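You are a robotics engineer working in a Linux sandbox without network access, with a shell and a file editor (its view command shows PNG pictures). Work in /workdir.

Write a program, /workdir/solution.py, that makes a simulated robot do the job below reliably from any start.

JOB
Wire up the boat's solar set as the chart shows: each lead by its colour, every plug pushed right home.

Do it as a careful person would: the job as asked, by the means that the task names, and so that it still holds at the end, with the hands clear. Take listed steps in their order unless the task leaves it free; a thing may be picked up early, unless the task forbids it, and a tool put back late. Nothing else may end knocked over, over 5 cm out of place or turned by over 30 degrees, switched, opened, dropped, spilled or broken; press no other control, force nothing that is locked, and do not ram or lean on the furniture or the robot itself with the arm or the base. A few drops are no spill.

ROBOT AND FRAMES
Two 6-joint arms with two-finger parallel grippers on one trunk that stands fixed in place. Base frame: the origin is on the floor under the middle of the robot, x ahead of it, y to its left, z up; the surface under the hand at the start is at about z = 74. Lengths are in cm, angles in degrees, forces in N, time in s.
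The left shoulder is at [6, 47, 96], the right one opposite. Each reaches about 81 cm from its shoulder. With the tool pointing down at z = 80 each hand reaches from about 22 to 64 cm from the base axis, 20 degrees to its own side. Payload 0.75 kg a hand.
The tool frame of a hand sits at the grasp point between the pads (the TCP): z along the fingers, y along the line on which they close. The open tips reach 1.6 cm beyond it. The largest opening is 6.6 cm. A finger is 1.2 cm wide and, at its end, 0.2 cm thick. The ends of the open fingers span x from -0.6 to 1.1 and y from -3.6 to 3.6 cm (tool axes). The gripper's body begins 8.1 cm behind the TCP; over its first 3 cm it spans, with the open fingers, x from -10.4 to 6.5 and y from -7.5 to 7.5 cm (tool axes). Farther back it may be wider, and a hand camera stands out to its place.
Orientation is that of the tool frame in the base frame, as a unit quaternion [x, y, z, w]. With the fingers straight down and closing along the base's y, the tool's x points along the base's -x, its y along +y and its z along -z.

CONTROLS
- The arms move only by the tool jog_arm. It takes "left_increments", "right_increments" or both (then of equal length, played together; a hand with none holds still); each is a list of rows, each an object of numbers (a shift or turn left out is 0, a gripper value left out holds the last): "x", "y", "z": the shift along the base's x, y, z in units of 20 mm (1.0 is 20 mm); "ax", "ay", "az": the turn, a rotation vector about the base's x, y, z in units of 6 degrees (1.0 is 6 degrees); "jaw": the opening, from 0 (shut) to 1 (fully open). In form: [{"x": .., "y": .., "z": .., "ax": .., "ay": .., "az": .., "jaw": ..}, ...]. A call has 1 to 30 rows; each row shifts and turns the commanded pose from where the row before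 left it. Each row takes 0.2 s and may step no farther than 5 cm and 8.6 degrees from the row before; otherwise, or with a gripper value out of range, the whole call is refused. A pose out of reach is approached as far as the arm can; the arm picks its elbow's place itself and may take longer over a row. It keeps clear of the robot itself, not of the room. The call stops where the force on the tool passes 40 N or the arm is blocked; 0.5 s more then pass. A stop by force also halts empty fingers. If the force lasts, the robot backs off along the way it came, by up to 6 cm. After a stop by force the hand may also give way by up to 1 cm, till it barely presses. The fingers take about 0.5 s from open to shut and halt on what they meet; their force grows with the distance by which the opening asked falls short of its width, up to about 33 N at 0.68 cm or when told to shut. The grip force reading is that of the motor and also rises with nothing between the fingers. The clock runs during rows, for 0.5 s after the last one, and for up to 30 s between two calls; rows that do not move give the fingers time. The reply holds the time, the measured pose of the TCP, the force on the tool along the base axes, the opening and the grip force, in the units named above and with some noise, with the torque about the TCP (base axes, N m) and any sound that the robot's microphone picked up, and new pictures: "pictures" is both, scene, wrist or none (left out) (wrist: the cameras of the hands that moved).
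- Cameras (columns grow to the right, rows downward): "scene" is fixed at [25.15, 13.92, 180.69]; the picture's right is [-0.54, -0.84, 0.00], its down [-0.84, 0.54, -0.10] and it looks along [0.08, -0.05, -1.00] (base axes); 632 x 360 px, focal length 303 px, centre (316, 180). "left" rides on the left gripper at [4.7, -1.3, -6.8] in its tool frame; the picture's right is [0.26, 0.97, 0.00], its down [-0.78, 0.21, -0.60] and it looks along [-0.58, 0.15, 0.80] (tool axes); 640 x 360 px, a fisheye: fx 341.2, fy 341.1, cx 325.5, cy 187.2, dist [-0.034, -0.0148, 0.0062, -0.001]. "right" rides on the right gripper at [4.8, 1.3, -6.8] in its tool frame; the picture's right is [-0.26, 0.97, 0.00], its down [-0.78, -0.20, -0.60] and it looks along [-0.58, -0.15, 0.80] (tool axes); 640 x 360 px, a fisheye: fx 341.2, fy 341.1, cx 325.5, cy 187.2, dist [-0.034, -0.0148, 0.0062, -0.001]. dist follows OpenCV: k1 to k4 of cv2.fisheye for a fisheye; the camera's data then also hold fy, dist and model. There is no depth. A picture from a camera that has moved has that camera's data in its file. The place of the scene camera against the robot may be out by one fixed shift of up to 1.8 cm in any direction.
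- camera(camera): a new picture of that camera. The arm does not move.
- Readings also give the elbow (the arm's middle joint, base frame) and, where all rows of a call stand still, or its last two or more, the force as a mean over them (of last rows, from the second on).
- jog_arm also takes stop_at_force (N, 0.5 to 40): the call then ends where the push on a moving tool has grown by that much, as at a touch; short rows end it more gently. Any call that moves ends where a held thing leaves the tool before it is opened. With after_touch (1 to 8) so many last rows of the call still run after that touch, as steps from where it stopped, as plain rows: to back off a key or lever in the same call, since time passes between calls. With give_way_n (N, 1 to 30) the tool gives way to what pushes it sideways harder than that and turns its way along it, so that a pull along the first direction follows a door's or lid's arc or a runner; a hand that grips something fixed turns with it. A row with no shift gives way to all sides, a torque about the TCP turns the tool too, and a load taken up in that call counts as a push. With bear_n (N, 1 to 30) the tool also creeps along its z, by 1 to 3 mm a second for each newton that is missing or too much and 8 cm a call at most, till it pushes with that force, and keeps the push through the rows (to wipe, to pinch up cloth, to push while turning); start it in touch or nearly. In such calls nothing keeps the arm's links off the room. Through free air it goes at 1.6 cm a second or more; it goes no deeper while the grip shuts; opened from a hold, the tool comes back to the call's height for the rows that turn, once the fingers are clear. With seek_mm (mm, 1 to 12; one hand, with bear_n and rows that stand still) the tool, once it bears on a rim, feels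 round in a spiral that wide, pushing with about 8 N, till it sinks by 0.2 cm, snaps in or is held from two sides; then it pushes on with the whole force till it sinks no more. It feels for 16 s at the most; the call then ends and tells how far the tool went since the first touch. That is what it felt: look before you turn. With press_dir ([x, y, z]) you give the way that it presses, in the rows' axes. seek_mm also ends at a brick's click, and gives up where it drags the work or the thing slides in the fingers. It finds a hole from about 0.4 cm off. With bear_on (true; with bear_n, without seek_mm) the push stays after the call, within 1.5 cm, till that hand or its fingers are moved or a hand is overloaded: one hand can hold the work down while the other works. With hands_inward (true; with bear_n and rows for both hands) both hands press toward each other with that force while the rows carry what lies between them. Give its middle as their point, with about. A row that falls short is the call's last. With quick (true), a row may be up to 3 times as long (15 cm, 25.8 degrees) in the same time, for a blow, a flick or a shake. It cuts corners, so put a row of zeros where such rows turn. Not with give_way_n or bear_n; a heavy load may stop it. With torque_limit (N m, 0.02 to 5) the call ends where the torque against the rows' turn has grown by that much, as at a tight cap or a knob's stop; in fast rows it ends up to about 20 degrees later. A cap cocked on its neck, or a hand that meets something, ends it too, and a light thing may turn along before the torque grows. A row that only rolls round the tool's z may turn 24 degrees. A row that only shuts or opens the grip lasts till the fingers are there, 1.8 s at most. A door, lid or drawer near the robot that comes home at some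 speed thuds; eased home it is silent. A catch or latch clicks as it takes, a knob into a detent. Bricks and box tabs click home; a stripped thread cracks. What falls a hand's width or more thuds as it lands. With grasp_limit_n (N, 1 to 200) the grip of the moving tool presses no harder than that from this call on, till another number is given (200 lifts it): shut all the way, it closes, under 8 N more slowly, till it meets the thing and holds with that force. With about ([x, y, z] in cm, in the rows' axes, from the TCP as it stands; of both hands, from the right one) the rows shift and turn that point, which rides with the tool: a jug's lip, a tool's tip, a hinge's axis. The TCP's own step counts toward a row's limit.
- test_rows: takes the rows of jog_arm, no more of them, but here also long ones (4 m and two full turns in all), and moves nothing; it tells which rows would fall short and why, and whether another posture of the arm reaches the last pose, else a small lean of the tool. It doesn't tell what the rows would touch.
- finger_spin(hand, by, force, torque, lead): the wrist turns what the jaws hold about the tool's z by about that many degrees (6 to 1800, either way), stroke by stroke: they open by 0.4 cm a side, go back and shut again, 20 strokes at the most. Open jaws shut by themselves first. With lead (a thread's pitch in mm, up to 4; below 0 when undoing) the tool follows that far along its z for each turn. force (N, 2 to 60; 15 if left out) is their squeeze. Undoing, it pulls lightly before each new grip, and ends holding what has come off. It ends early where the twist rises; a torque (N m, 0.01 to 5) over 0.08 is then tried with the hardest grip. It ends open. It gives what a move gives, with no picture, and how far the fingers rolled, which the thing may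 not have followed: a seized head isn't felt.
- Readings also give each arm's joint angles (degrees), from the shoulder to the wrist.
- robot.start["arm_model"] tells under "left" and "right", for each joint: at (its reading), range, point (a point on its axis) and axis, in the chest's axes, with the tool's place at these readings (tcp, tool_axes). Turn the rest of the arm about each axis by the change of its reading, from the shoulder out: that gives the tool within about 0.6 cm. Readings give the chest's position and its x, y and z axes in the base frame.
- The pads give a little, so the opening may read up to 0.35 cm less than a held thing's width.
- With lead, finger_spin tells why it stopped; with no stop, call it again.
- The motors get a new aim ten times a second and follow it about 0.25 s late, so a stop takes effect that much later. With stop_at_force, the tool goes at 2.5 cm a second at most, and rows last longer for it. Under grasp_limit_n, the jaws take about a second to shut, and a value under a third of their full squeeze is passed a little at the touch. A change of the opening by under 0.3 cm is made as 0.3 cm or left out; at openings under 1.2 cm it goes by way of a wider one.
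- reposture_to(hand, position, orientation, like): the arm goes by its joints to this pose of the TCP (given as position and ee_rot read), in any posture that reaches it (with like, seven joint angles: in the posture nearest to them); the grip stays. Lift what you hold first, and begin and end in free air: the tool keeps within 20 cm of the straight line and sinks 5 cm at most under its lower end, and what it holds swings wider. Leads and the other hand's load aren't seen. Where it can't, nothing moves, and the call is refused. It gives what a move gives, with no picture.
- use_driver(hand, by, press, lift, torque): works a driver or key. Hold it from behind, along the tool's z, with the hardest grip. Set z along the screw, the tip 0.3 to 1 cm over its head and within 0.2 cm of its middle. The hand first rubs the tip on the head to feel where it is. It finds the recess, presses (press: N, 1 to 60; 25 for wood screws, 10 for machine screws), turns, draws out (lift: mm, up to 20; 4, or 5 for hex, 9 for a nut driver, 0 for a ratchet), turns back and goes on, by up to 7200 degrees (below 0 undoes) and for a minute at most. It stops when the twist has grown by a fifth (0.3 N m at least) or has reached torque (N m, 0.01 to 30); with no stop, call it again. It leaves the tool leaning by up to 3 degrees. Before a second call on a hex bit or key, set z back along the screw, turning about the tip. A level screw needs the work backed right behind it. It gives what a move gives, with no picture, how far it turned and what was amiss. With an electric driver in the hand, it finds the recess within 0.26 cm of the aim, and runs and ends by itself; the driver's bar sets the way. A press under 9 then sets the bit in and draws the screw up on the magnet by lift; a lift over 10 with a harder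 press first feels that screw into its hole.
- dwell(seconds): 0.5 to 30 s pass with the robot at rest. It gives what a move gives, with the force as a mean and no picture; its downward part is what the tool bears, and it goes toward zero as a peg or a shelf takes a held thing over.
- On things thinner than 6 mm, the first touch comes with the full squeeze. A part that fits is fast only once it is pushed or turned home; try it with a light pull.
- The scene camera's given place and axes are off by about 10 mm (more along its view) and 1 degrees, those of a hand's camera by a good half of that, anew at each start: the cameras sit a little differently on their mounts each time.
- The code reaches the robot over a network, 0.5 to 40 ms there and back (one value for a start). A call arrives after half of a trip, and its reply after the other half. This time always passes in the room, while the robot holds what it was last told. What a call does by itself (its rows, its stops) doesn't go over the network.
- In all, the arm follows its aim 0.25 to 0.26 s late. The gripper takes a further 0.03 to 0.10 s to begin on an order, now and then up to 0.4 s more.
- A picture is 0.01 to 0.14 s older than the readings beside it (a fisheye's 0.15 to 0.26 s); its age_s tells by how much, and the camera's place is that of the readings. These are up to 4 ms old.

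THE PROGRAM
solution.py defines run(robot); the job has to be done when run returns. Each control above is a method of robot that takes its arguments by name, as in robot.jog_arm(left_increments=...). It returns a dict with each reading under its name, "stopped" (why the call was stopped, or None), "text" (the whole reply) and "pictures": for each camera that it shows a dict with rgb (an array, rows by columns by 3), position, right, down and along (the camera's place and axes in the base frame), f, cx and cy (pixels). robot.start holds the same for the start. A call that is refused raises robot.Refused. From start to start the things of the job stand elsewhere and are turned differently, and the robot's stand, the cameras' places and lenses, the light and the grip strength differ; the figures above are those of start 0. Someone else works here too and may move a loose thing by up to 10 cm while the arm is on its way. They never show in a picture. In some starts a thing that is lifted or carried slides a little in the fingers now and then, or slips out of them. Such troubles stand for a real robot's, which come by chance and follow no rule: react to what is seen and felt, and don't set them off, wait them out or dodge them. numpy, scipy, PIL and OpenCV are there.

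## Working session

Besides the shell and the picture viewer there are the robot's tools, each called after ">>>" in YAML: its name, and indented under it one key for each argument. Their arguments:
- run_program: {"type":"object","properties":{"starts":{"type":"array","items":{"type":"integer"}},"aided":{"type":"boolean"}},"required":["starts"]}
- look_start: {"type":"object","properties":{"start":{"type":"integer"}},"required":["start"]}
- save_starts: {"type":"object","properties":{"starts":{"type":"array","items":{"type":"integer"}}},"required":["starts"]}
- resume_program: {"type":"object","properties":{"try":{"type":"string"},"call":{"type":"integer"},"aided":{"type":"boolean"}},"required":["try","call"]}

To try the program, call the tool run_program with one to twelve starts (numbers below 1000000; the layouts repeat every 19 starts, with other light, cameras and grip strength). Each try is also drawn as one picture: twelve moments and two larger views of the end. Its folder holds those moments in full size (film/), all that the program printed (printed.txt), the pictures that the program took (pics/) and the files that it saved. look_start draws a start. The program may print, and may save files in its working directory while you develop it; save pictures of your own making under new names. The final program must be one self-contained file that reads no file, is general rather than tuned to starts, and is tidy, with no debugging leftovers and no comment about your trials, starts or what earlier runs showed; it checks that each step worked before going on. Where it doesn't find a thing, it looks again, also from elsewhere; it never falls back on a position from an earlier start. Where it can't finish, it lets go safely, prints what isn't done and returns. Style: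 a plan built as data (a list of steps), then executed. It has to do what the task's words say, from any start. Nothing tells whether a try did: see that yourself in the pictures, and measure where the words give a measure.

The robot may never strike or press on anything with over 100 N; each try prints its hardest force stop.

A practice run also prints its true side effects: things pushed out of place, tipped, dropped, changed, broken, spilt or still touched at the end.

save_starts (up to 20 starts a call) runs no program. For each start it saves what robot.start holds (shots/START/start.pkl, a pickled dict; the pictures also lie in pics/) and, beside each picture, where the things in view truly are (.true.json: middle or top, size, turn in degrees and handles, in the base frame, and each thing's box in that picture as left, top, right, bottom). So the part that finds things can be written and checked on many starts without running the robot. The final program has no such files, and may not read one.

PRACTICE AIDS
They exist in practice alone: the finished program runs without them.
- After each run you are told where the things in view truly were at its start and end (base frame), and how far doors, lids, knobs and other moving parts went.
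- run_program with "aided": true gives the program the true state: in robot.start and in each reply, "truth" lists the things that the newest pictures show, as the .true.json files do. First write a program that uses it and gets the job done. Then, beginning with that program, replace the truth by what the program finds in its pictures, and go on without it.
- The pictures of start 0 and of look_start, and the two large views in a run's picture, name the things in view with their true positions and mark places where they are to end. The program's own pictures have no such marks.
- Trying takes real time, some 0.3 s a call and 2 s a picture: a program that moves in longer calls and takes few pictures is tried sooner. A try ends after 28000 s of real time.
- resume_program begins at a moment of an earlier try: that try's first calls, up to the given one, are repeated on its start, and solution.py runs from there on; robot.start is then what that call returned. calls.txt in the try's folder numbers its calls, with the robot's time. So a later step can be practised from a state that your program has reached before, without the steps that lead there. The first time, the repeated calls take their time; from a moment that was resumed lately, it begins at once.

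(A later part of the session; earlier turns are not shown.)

View /workdir/v/m0.png

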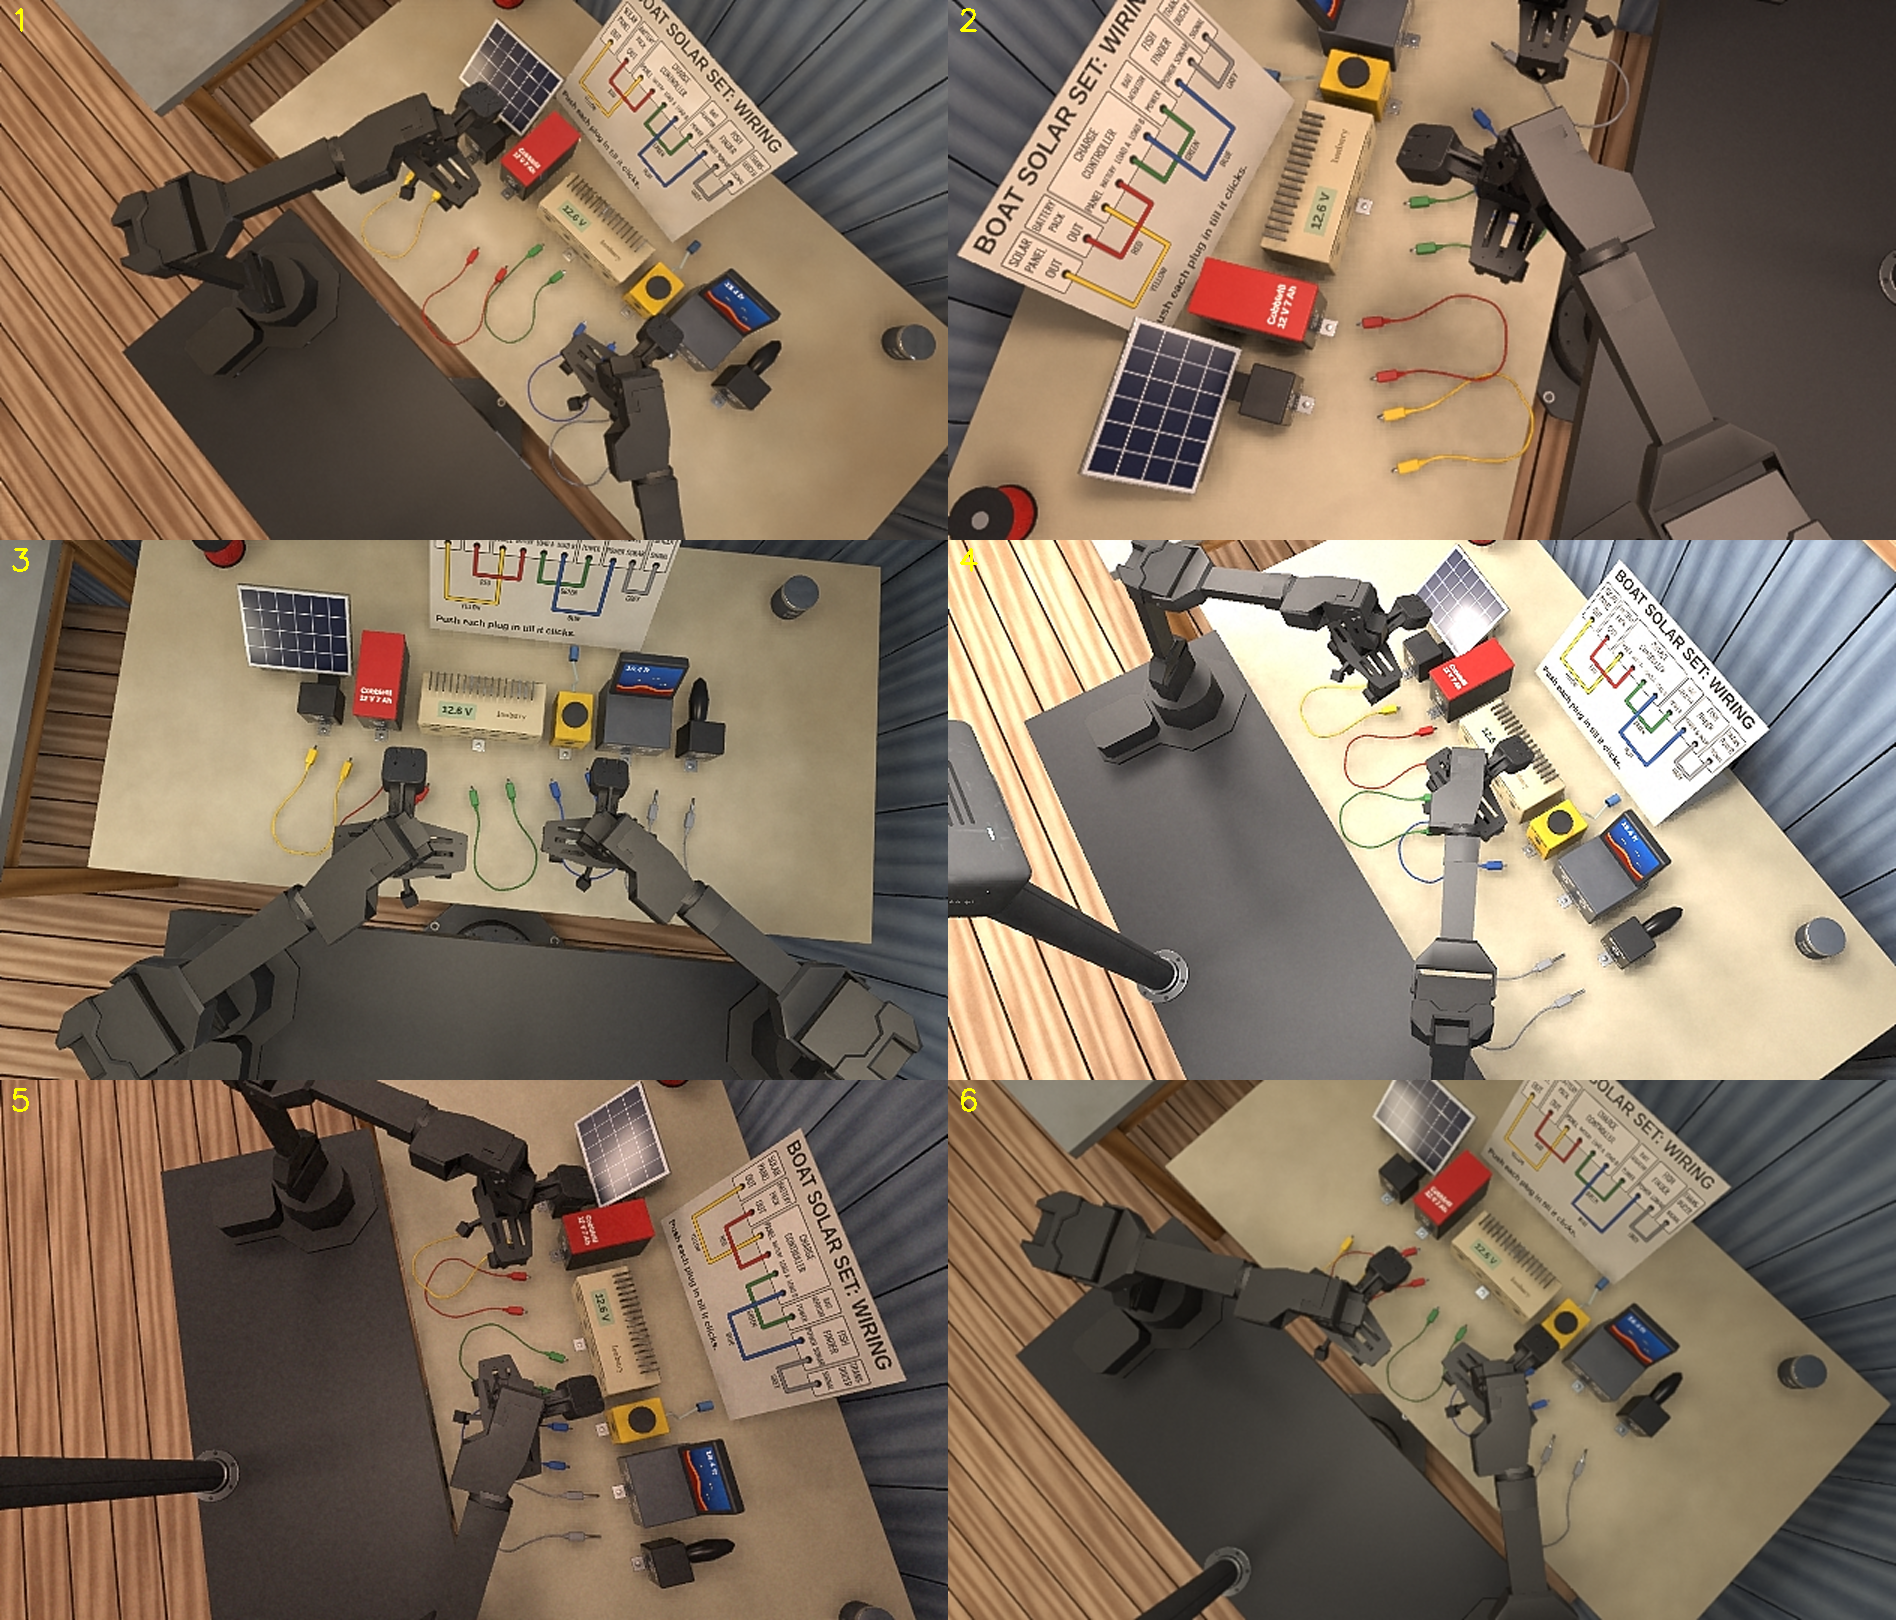

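View /workdir/v/m1.png

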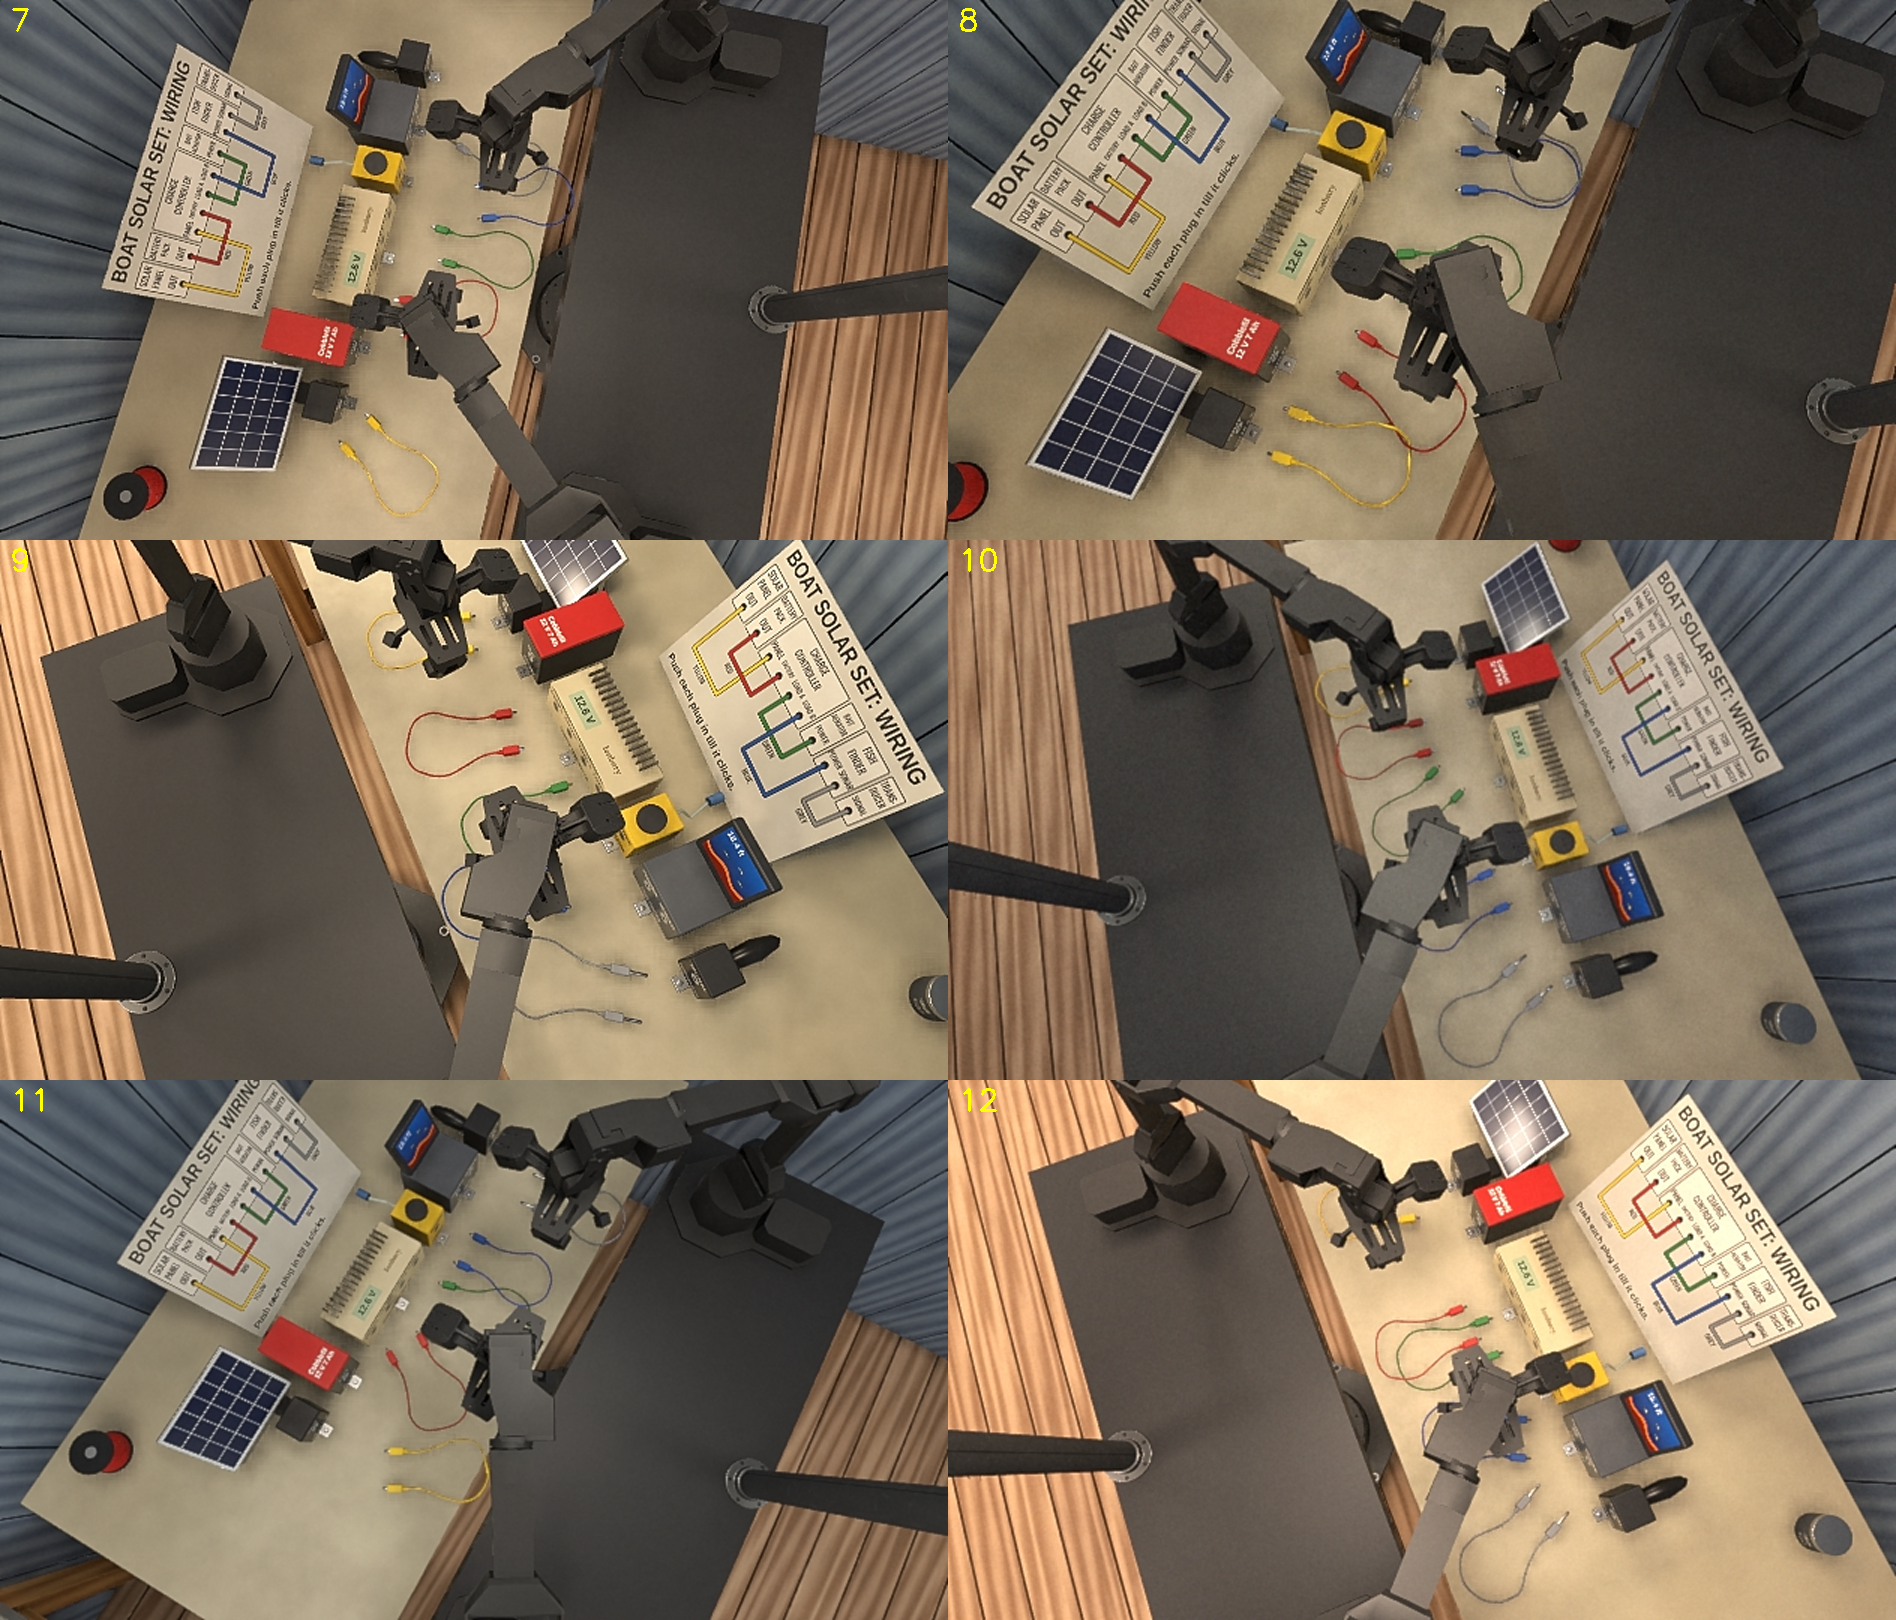

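View /workdir/v/m2.png

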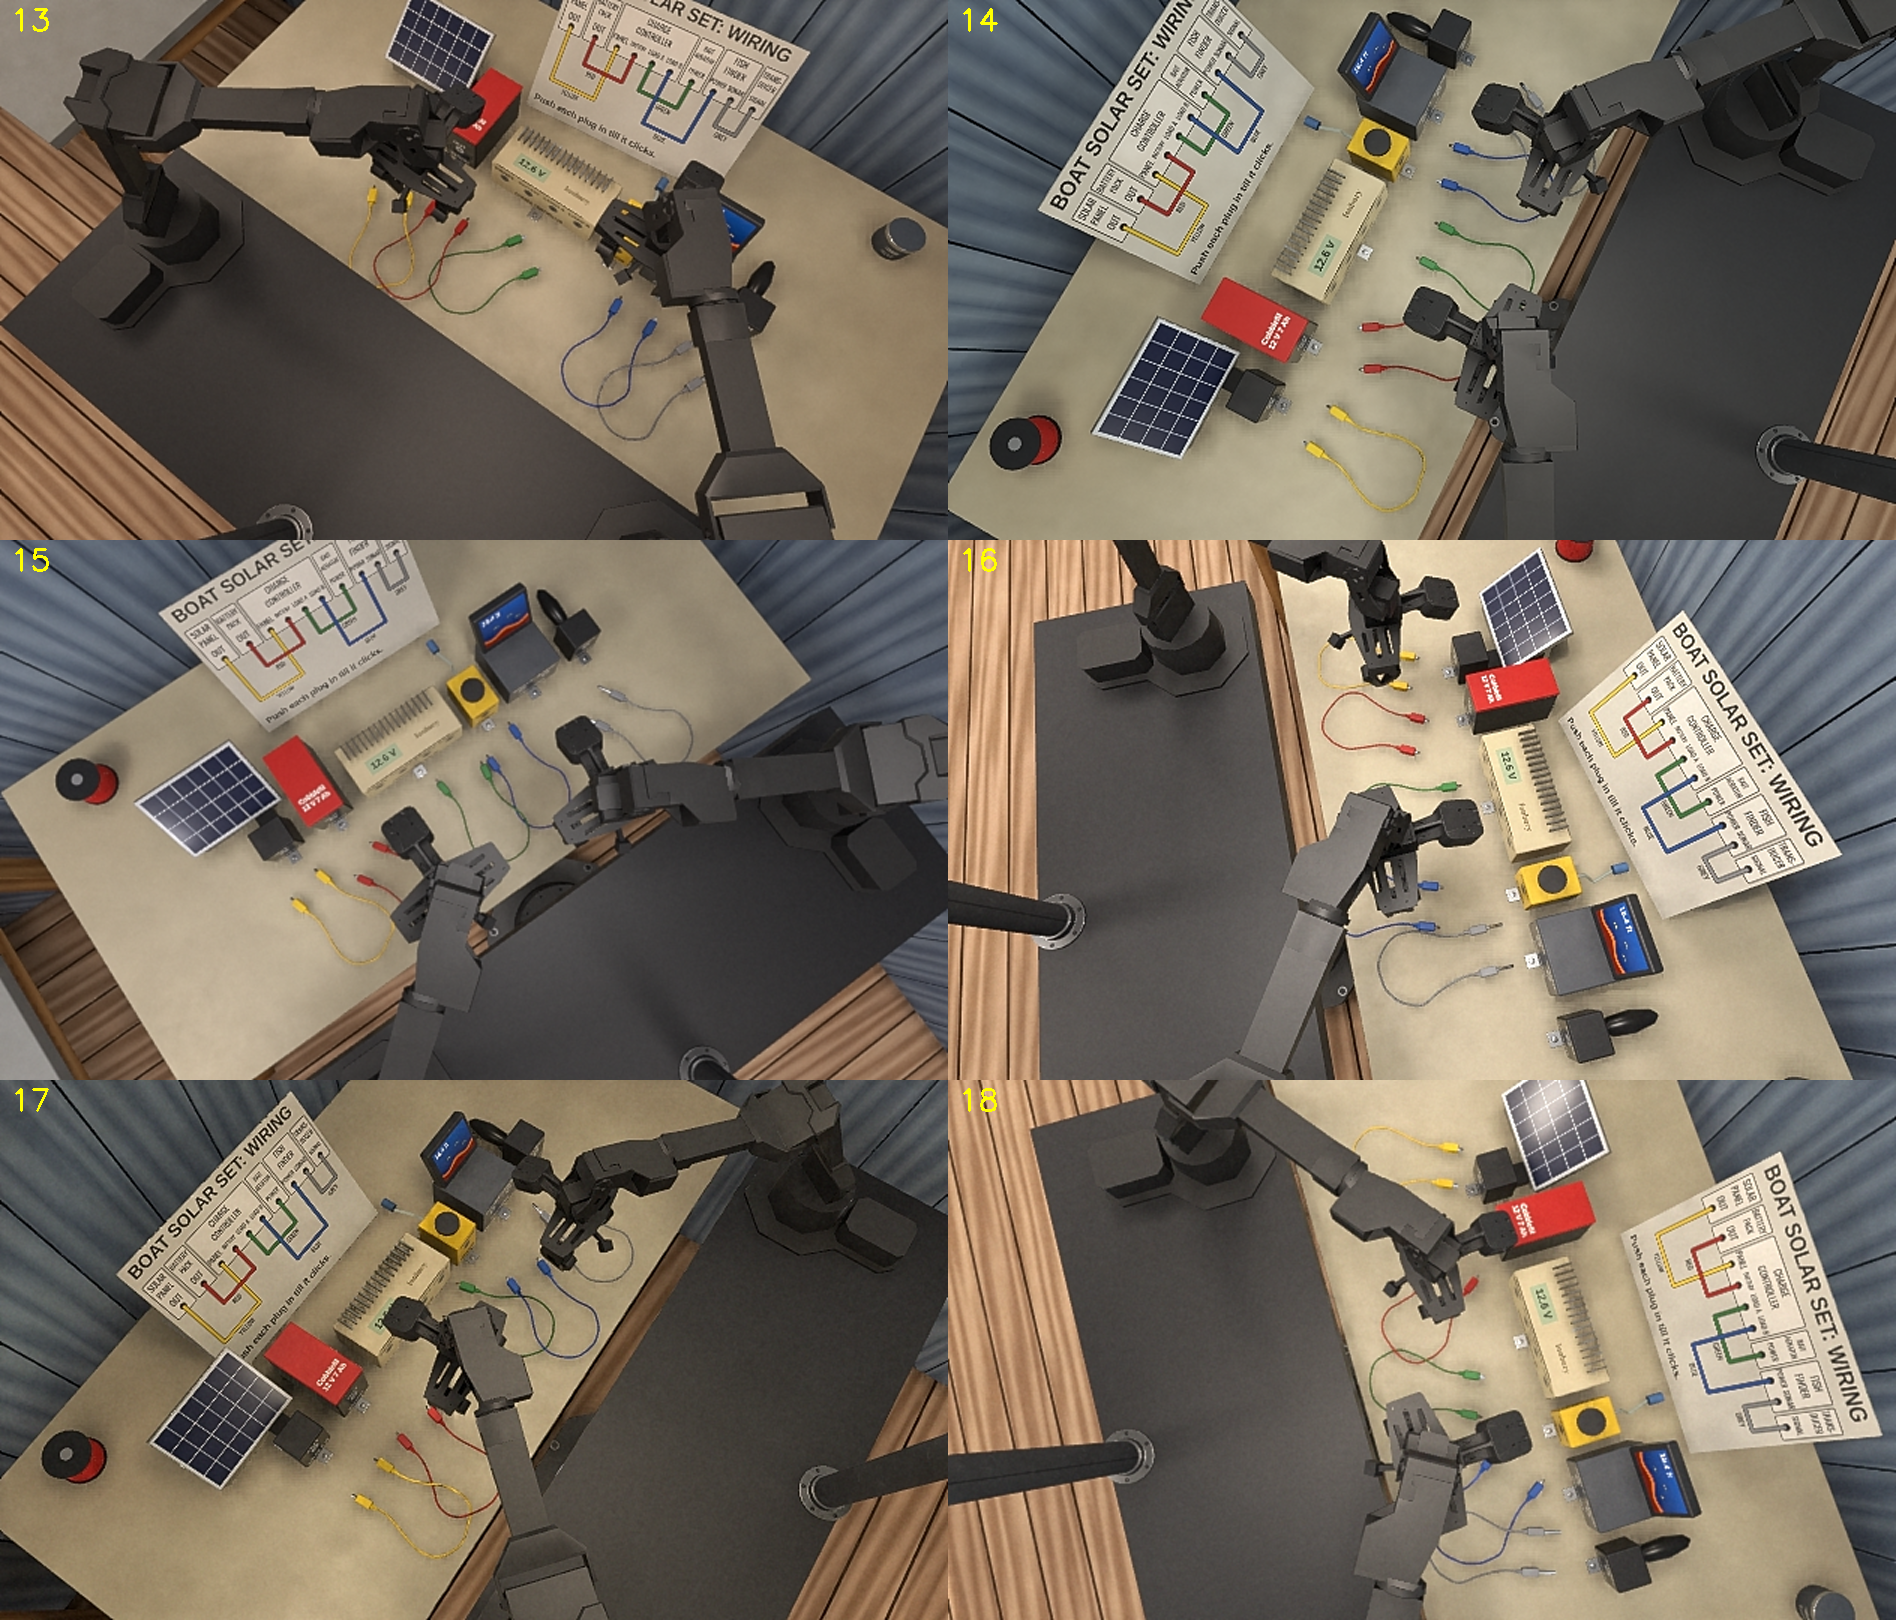

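```bash
cd /workdir; python3 -c "
import json,pickle,numpy as np
for s in range(19):
    T={}
    for c in ['scene','left','right']:
        for t in json.load(open(f'shots/{s}/pics/000_{c}.true.json'))['things']:
            T[(t['name'],tuple(t['centre']))]=t
    d=pickle.load(open(f'shots/{s}/start.pkl','rb'))
    print(s,' '.join('%s(%.0f,%.0f,%.1f|%d)'%(t['name'][:3],*t['centre'],t['yaw']+90) for t in T.values() if 'plug' in t['name']), [t['name'] for t in T.values() if 'plug' not in t['name'] and 'lead' not in t['name']])
    p=d['pictures']
    print('    ',d['left_position'],d['right_position'],d['chest position'],p['scene']['position'],p['scene']['f'],p['scene']['rgb'].shape,p['left']['f'],p['left']['cx'],p['left']['cy'],p['right']['f'],d['arm_model']['left']['point'][0],d['arm_model']['right']['point'][0])
"
```

```text
0 yel(38,41,74.7|-18) yel(36,34,74.7|-18) red(42,28,74.7|13) red(44,22,74.7|13) gre(42,6,74.7|8) gre(42,-1,74.7|8) blu(40,-6,74.7|6) blu(41,-13,74.7|7) gre(37,-20,74.7|9) gre(38,-28,74.7|9) []
     [39.9, 31.99, 106.49] [33.84, -9.74, 103.46] [-0.01, -0.0, 96.01] [ 25.15  13.92 180.69] 303.4 (360, 632, 3) 341.2 325.5 187.2 341.2 [6.0, 47.0, -4.8] [6.0, -47.0, -4.81]
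1 yel(42,52,74.7|11) yel(43,45,74.7|11) red(39,29,74.7|12) red(40,22,74.7|12) gre(49,21,74.7|-7) gre(48,14,74.7|-7) blu(44,2,74.7|11) blu(45,-4,74.7|10) gre(41,-16,74.7|-20) gre(38,-23,74.7|-22) []
     [37.07, 34.69, 110.89] [35.01, -3.05, 101.94] [-0.01, 0.0, 96.0] [ 24.19   8.17 182.  ] 349.3 (360, 632, 3) 341.2 325.5 187.2 341.2 [6.0, 47.0, -4.8] [6.0, -47.0, -4.81]
2 yel(38,40,74.7|30) yel(42,34,74.7|26) red(44,29,74.7|24) red(48,22,74.7|21) gre(43,9,74.7|22) gre(46,3,74.7|20) blu(45,-8,74.7|-32) blu(40,-13,74.7|-36) gre(38,-24,74.7|-26) gre(35,-31,74.7|-26) []
     [32.55, 13.93, 106.07] [34.02, -9.27, 102.65] [0.02, -0.01, 95.99] [ 34.92  37.87 176.91] 476.3 (360, 632, 3) 341.2 325.5 187.2 341.2 [6.0, 47.0, -4.8] [6.0, -47.0, -4.81]
3 yel(48,42,74.7|-14) yel(46,35,74.7|-16) red(47,26,74.7|-27) red(43,20,74.7|-28) gre(43,10,74.7|17) gre(45,3,74.7|17) blu(46,-5,74.7|22) blu(49,-12,74.7|22) gre(45,-24,74.7|-7) gre(44,-32,74.7|-7) []
     [30.71, 17.7, 109.88] [34.45, -7.25, 98.0] [-0.02, 0.01, 95.99] [ 30.14   9.33 183.36] 379.1 (360, 632, 3) 341.2 325.5 187.2 341.2 [6.0, 47.0, -4.81] [6.0, -47.0, -4.8]
4 yel(43,36,74.7|-16) yel(41,29,74.7|-16) red(45,21,74.7|-16) red(43,14,74.7|-16) gre(38,8,74.7|-28) gre(35,1,74.8|-29) blu(45,-5,74.7|-29) blu(41,-11,74.7|-29) gre(39,-32,74.7|-6) gre(39,-39,74.7|-6) []
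     [31.13, 16.84, 110.38] [34.27, -8.16, 103.28] [-0.0, 0.01, 95.98] [  6.81 -40.54 210.16] 494.5 (360, 632, 3) 341.2 325.5 187.2 341.2 [6.0, 47.0, -4.8] [6.0, -47.0, -4.81]
5 yel(36,40,74.7|20) yel(39,33,74.8|22) red(40,26,74.7|-17) red(38,20,74.7|-19) gre(44,9,74.7|-32) gre(40,2,74.7|-32) blu(41,-5,74.7|-19) blu(39,-11,74.7|-19) gre(42,-18,74.7|-13) gre(40,-25,74.7|-13) []
     [35.17, 22.67, 105.2] [28.67, -2.83, 104.88] [0.01, -0.01, 96.0] [ 27.18  -8.25 180.35] 370.4 (360, 632, 3) 341.2 325.5 187.2 341.2 [6.0, 47.0, -4.8] [6.0, -47.0, -4.81]
6 yel(40,34,74.7|10) yel(41,27,74.7|10) red(49,23,74.7|-30) red(45,17,74.7|-30) gre(42,9,74.7|12) gre(44,2,74.7|12) blu(48,-14,74.7|-24) blu(45,-20,74.7|-24) gre(40,-28,74.7|21) gre(42,-35,74.7|21) []
     [26.56, 11.65, 107.31] [34.1, -8.75, 104.17] [0.02, -0.0, 96.0] [ 26.91  -4.53 183.56] 339.0 (360, 632, 3) 341.2 325.5 187.2 341.2 [6.0, 47.0, -4.8] [6.0, -47.0, -4.81]
7 yel(52,44,74.7|-32) yel(48,38,74.7|-32) red(45,20,74.7|22) red(48,13,74.7|15) gre(41,4,74.7|-2) gre(44,-3,74.7|-3) blu(35,-8,74.7|18) blu(37,-15,74.7|18) gre(45,-22,74.7|-22) gre(42,-28,74.7|-22) []
     [38.03, 17.14, 98.11] [33.76, -10.05, 100.98] [-0.02, -0.01, 96.01] [ 32.48  18.09 177.94] 341.6 (360, 632, 3) 341.2 325.5 187.2 341.2 [6.0, 47.0, -4.8] [6.0, -47.0, -4.81]
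8 yel(48,37,74.7|7) yel(49,30,74.7|4) red(44,23,74.7|-12) red(44,16,74.7|-9) gre(41,7,74.7|27) gre(44,1,74.7|27) blu(39,-14,74.7|24) blu(42,-20,74.7|22) gre(43,-26,74.8|-19) gre(40,-32,74.7|-29) []
     [30.57, 18.0, 109.5] [33.09, -12.2, 102.35] [-0.01, 0.0, 96.0] [ 28.56  31.82 177.5 ] 456.7 (360, 632, 3) 341.2 325.5 187.2 341.2 [6.0, 47.0, -4.8] [6.0, -47.0, -4.81]
9 yel(48,44,74.7|-19) yel(46,37,74.7|-19) red(47,22,74.7|-13) red(45,15,74.7|-13) gre(50,6,74.7|-7) gre(49,-1,74.7|-7) blu(42,-6,74.7|-13) blu(41,-13,74.7|-13) gre(47,-26,74.7|-35) gre(43,-32,74.7|-35) []
     [35.43, 22.23, 104.7] [34.0, -9.24, 101.11] [-0.0, 0.0, 96.0] [ 24.56 -22.11 180.02] 424.3 (360, 632, 3) 341.2 325.5 187.2 341.2 [6.0, 47.0, -4.8] [6.0, -47.0, -4.81]
10 yel(40,40,74.7|6) yel(40,32,74.7|6) red(41,23,74.7|-2) red(40,15,74.7|-2) gre(41,11,74.7|29) gre(44,4,74.7|29) blu(45,-13,74.7|8) blu(46,-20,74.7|8) gre(44,-31,74.7|23) gre(47,-38,74.7|23) []
     [32.48, 13.97, 103.68] [32.22, -14.51, 105.1] [-0.01, 0.0, 96.01] [ 27.77 -24.03 178.35] 351.9 (360, 632, 3) 341.2 325.5 187.2 341.2 [6.0, 47.0, -4.8] [6.0, -47.0, -4.81]
11 yel(36,33,74.7|28) yel(39,27,74.7|28) red(50,11,74.7|-30) red(46,5,74.7|-30) gre(45,-1,74.7|15) gre(47,-8,74.7|15) blu(47,-13,74.8|5) blu(47,-20,74.7|0) gre(40,-33,74.7|6) gre(40,-40,74.7|6) []
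     [27.9, 7.73, 106.01] [31.43, -16.2, 108.79] [0.01, -0.01, 96.01] [ 27.23  18.5  178.23] 343.0 (360, 632, 3) 341.2 325.5 187.2 341.2 [6.0, 47.0, -4.81] [6.0, -47.0, -4.8]
12 yel(44,34,74.7|-15) yel(43,27,74.7|-15) red(44,5,74.7|0) red(44,-2,74.7|0) gre(48,1,74.7|-4) gre(47,-6,74.7|-2) blu(47,-20,74.7|-26) blu(44,-26,74.7|-26) gre(42,-34,74.7|25) gre(46,-40,74.7|25) []
     [32.66, 13.6, 100.87] [38.2, -16.66, 98.09] [0.0, -0.01, 96.0] [ 28.97 -20.1  179.77] 360.8 (360, 632, 3) 341.2 325.5 187.2 341.2 [6.0, 47.0, -4.8] [6.0, -47.0, -4.81]
13 yel(33,28,74.7|29) yel(37,22,74.8|30) red(38,17,74.7|1) red(38,10,74.8|0) gre(42,0,74.7|-31) gre(38,-6,74.7|-31) blu(42,-22,74.7|3) blu(42,-30,74.7|1) gre(43,-37,74.7|-24) gre(39,-41,74.7|-22) []
     [27.56, 8.8, 106.03] [36.33, -20.65, 104.6] [-0.01, 0.01, 96.0] [  4.13 -17.17 176.63] 383.9 (360, 632, 3) 341.2 325.5 187.2 341.2 [6.0, 47.0, -4.8] [6.0, -47.0, -4.81]
14 yel(45,34,74.7|-6) yel(45,27,74.7|-6) red(43,18,74.7|31) red(47,12,74.7|31) gre(43,-3,74.7|-1) gre(43,-10,74.7|-1) blu(46,-18,74.7|9) blu(47,-25,74.7|9) gre(43,-33,74.8|-25) gre(40,-40,74.7|-27) []
     [27.69, 8.45, 104.86] [31.57, -15.95, 105.75] [0.0, -0.02, 96.0] [ 33.42  13.21 181.55] 408.9 (360, 632, 3) 341.2 325.5 187.2 341.2 [6.0, 47.0, -4.81] [6.0, -47.0, -4.8]
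15 yel(45,45,74.7|16) yel(47,38,74.7|16) red(42,32,74.7|31) red(46,25,74.7|31) gre(48,8,74.7|6) gre(46,-1,74.7|-8) blu(46,-3,74.7|1) blu(49,-10,74.7|-1) gre(41,-25,74.7|28) gre(44,-32,74.7|28) []
     [30.81, 17.6, 108.56] [28.19, -6.03, 105.88] [0.02, 0.02, 96.0] [ 30.97  14.31 183.29] 359.9 (360, 632, 3) 341.2 325.5 187.2 341.2 [6.0, 47.0, -4.8] [6.0, -47.0, -4.81]
16 yel(46,41,74.7|-25) yel(44,34,74.7|-25) red(45,26,74.7|-28) red(42,20,74.7|-28) gre(48,11,74.7|-7) gre(47,4,74.7|-7) blu(40,-7,74.7|-19) blu(37,-14,74.7|-19) gre(47,-16,74.7|-1) gre(47,-24,74.7|-1) []
     [39.04, 23.36, 101.83] [34.16, -8.52, 101.92] [0.0, 0.01, 96.01] [ 36.83 -24.8  172.61] 361.2 (360, 632, 3) 341.2 325.5 187.2 341.2 [6.0, 47.0, -4.81] [6.0, -47.0, -4.8]
17 yel(43,43,74.7|4) yel(44,36,74.8|3) red(43,30,74.7|-13) red(42,24,74.7|-13) gre(49,6,74.7|14) gre(51,-1,74.7|14) blu(44,-6,74.7|-22) blu(41,-13,74.7|-23) gre(47,-22,74.7|-17) gre(45,-29,74.7|-17) []
     [35.18, 22.64, 107.53] [34.79, -5.57, 103.19] [-0.0, 0.01, 95.99] [ 18.02  47.03 209.16] 494.5 (360, 632, 3) 341.2 325.5 187.2 341.2 [6.0, 47.0, -4.8] [6.0, -47.0, -4.81]
18 yel(47,39,74.7|-25) yel(44,33,74.7|-25) red(39,18,74.7|38) red(43,13,74.7|37) gre(38,-3,74.8|-26) gre(36,-10,74.7|-28) blu(37,-19,74.7|34) blu(43,-26,74.7|34) gre(42,-33,74.7|-18) gre(39,-39,74.7|-18) []
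     [33.65, 10.63, 100.18] [26.01, -12.68, 108.01] [-0.01, -0.0, 95.98] [ 27.8   -8.99 180.75] 389.5 (360, 632, 3) 341.2 325.5 187.2 341.2 [6.0, 47.0, -4.8] [6.0, -47.0, -4.81]
```

>>> look_start:
  start: 3

```text
time: 0.0
left_position: [30.71, 17.7, 109.88]
left_ee_rot: [0.001, 1.0, 0.008, -0.006]
left_force: [-0.5, -0.6, 0.5]
left_torque: [-0.01, 0.02, -0.02]
left_opening: 6.59
left_grip_force: 0.2
left_joint angles: [49.9, 6.0, 0.0, 75.1, 0.0, 100.0, 49.8]
left_elbow: [11.8, 40.09, 125.2]
right_position: [34.45, -7.25, 98.0]
right_ee_rot: [-0.004, 1.0, -0.01, -0.007]
right_force: [0.5, -0.7, -0.4]
right_torque: [0.01, 0.02, 0.0]
right_opening: 6.59
right_grip_force: 0.0
right_joint angles: [54.4, 28.1, 0.0, 65.1, 0.0, 88.1, 54.0]
right_elbow: [17.3, -31.19, 119.61]
chest position: [-0.02, 0.01, 95.99]
chest axes: [[1.0, 0.0, 0.0], [0.0, 1.0, 0.0], [0.0, 0.0, 1.0]]
pictures: runs/002_start3/pics/000_scene.png, runs/002_start3/pics/000_right.png, runs/002_start3/pics/000_left.png
```

```bash
cd /workdir; python3 -c "
import cv2,numpy as np
def t(s,c):
    im=cv2.imread(f'shots/{s}/pics/000_{c}.png')
    im=cv2.resize(im[::-1,::-1],None,fx=1.5,fy=1.5,interpolation=cv2.INTER_CUBIC)
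    return im
cv2.imwrite('v/m.png',np.vstack([np.hstack([t(s,'left'),t(s,'right')]) for s in [3,7]]))
"
```

```text
(no output)
```

View /workdir/v/m.png

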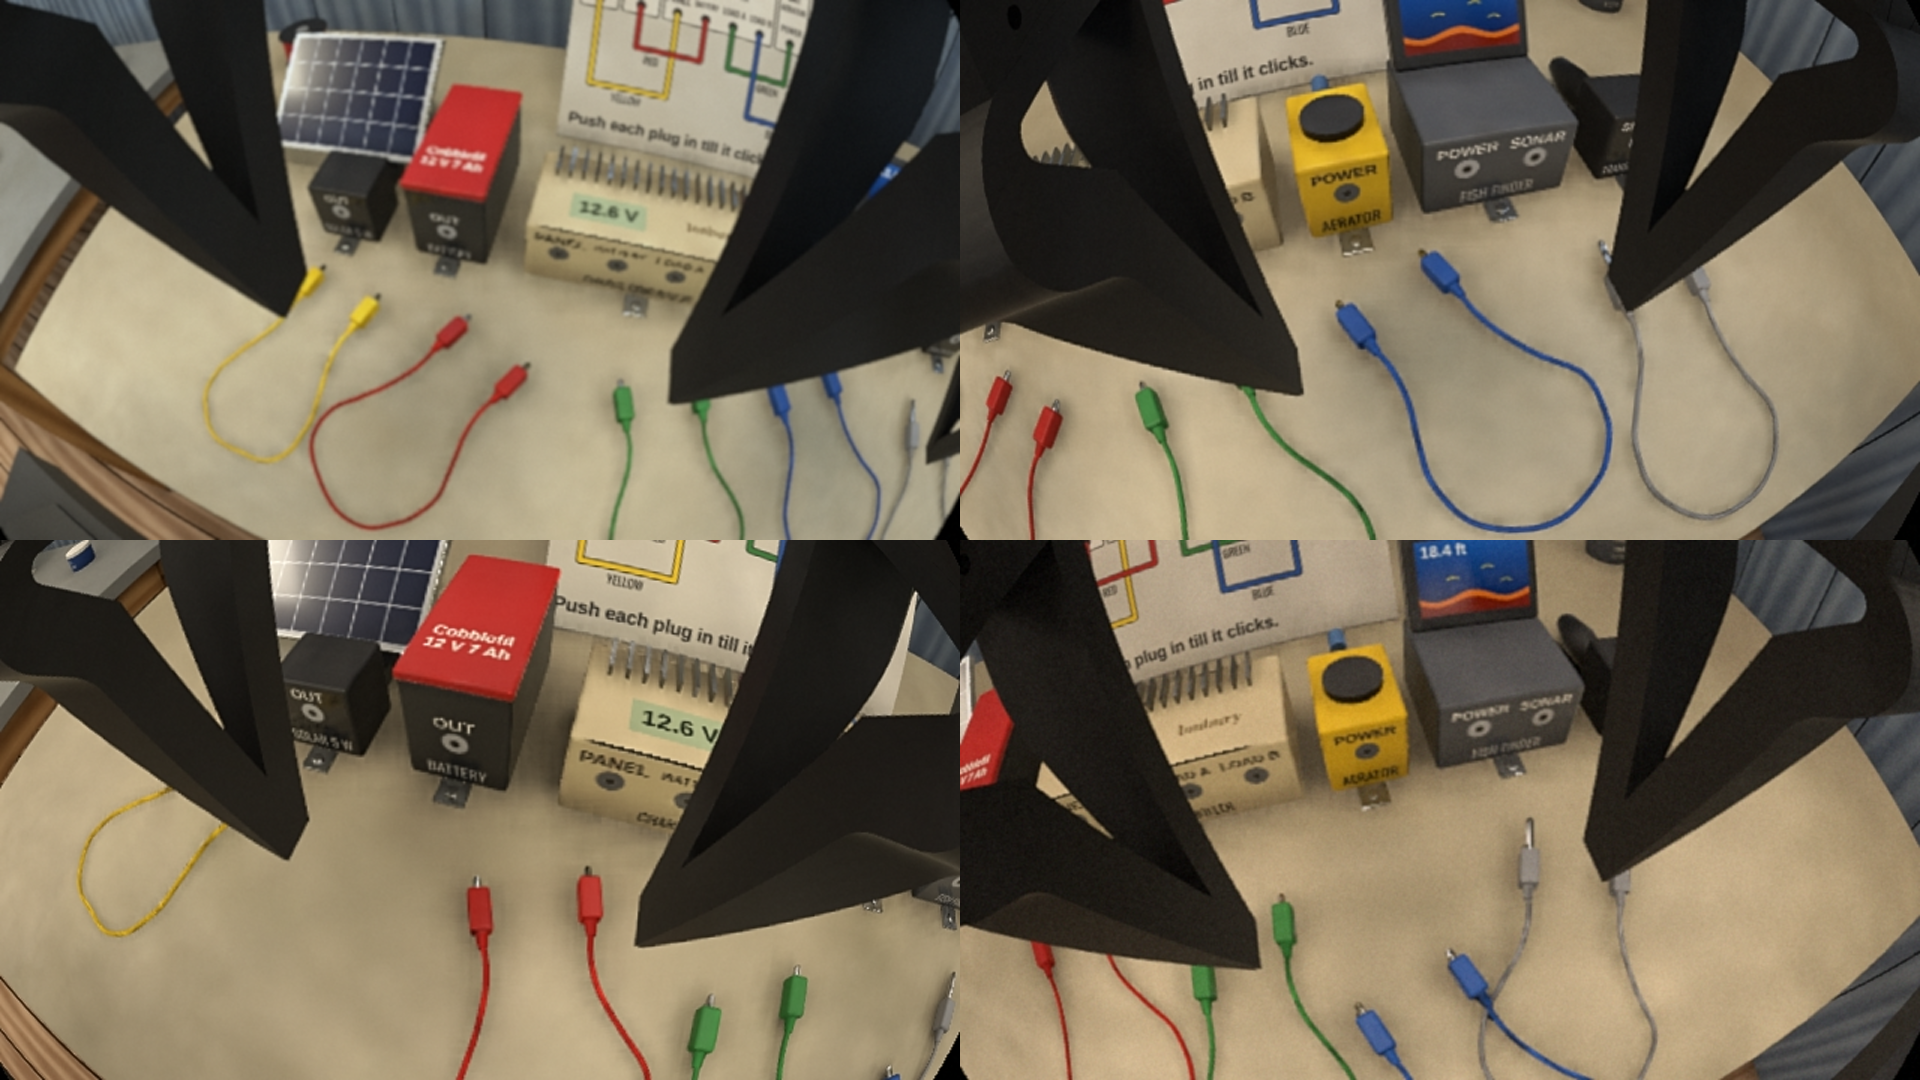

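```bash
mkdir -p /workdir/dev; cd /workdir; cat > dev/base.py <<'EOF'
import numpy as np, pickle, time
from scipy.spatial.transform import Rotation as Rot

def tool_rot(yaw, pitch, roll=0.0):
    down = np.diag([-1.0, 1.0, -1.0])
    return Rot.from_euler('ZXY', [yaw, roll, -pitch], degrees=True).as_matrix() @ down

class Arm:
    def __init__(s, robot, side, log):
        s.robot, s.side, s.log = robot, side, log
        s.take(robot.start)
        s.cp, s.cR = s.p.copy(), s.R.copy()
    def take(s, r):
        s.r = r
        s.p = np.array(r[s.side + '_position'], float)
        s.R = Rot.from_quat(r[s.side + '_ee_rot']).as_matrix()
        s.f = np.array(r[s.side + '_force'], float)
    def rows(s, p, R, jaw=None, step=2.5, turn=6, hold=0):
        d = np.array(p, float) - s.cp
        w = Rot.from_matrix(R @ s.cR.T).as_rotvec(degrees=True)
        n = int(max(1, np.ceil(np.linalg.norm(d) / step), np.ceil(np.linalg.norm(w) / turn)))
        row = dict(zip(('x', 'y', 'z', 'ax', 'ay', 'az'), map(float, np.r_[d / n / 2, w / n / 6])))
        if jaw is not None: row['jaw'] = jaw
        s.cp, s.cR = np.array(p, float), R
        return [dict(row) for _ in range(n)] + [{'x': 0.0} for _ in range(hold)]
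    def go(s, p, R=None, jaw=None, step=2.5, turn=6, hold=0, tag='', **kw):
        R = s.cR if R is None else R
        rows = s.rows(p, R, jaw, step, turn, hold)
        t = time.time()
        r = s.robot.jog_arm(**{s.side + '_increments': rows}, **kw)
        s.take(r)
        e = Rot.from_matrix(s.R @ s.cR.T).as_rotvec(degrees=True)
        print(tag, s.side, 't=%.1f' % r['time'], 'cmd', s.cp.round(2), 'err', (s.p - s.cp).round(2), e.round(1), 'f', s.f, 'op', r[s.side + '_opening'], r[s.side + '_grip_force'], r['stopped'], 'wall %.1f' % (time.time() - t))
        s.log.append(dict(tag=tag, side=s.side, cp=s.cp.copy(), cR=s.cR.copy(), r=r))
        return r
    def look(s, tag='', cam=None):
        t = time.time()
        r = s.robot.camera(camera=cam or s.side)
        print('look', tag, 'wall %.1f' % (time.time() - t))
        s.log.append(dict(tag=tag, side=s.side, cp=s.cp.copy(), cR=s.cR.copy(), r=r, last=s.r))
        return r
EOF
cat > solution.py <<'EOF'
import sys, os, pickle
sys.path.insert(0, '/workdir/dev')
from base import *
def run(robot):
    print(os.getcwd(), [a for a in dir(robot) if not a.startswith('_')])
    log = []
    L, R = Arm(robot, 'left', log), Arm(robot, 'right', log)
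    R.go([30, -40, 100], tool_rot(0, 0), hold=2)
    L.go([38, 30, 95], tool_rot(0, 0), hold=2, pictures='both')
    print(L.r['text'])
    L.go([42, 25, 84], tool_rot(0, 0), hold=2, pictures='wrist')
    L.go([42, 25, 84], tool_rot(0, 20), hold=2, pictures='wrist')
    L.go([46, 25, 79.5], tool_rot(0, 20), hold=2, pictures='wrist')
    L.go([46, 14, 79.5], tool_rot(0, 20), hold=2, pictures='wrist')
    L.go([46, 14, 79.5], tool_rot(0, 20), jaw=0.25, hold=4, pictures='wrist')
    L.go([46, 14, 79.5], tool_rot(0, 20), jaw=0.0, hold=4, pictures='wrist')
    r = L.look()
    print(r['text'], r.keys())
    L.go([42, 14, 86], tool_rot(0, 20), jaw=1.0, hold=4, pictures='wrist')
    L.go([35, 35, 100], tool_rot(0, 0), hold=2)
    R.go([40, -20, 88], tool_rot(0, 20), hold=2, pictures='wrist')
    R.go([45, -20, 80], tool_rot(0, 20), hold=2, pictures='wrist')
    R.go([45, -8, 80], tool_rot(0, 20), hold=2, pictures='wrist')
    pickle.dump(log, open('log.pkl', 'wb'))
EOF
```

```text
(no output)
```

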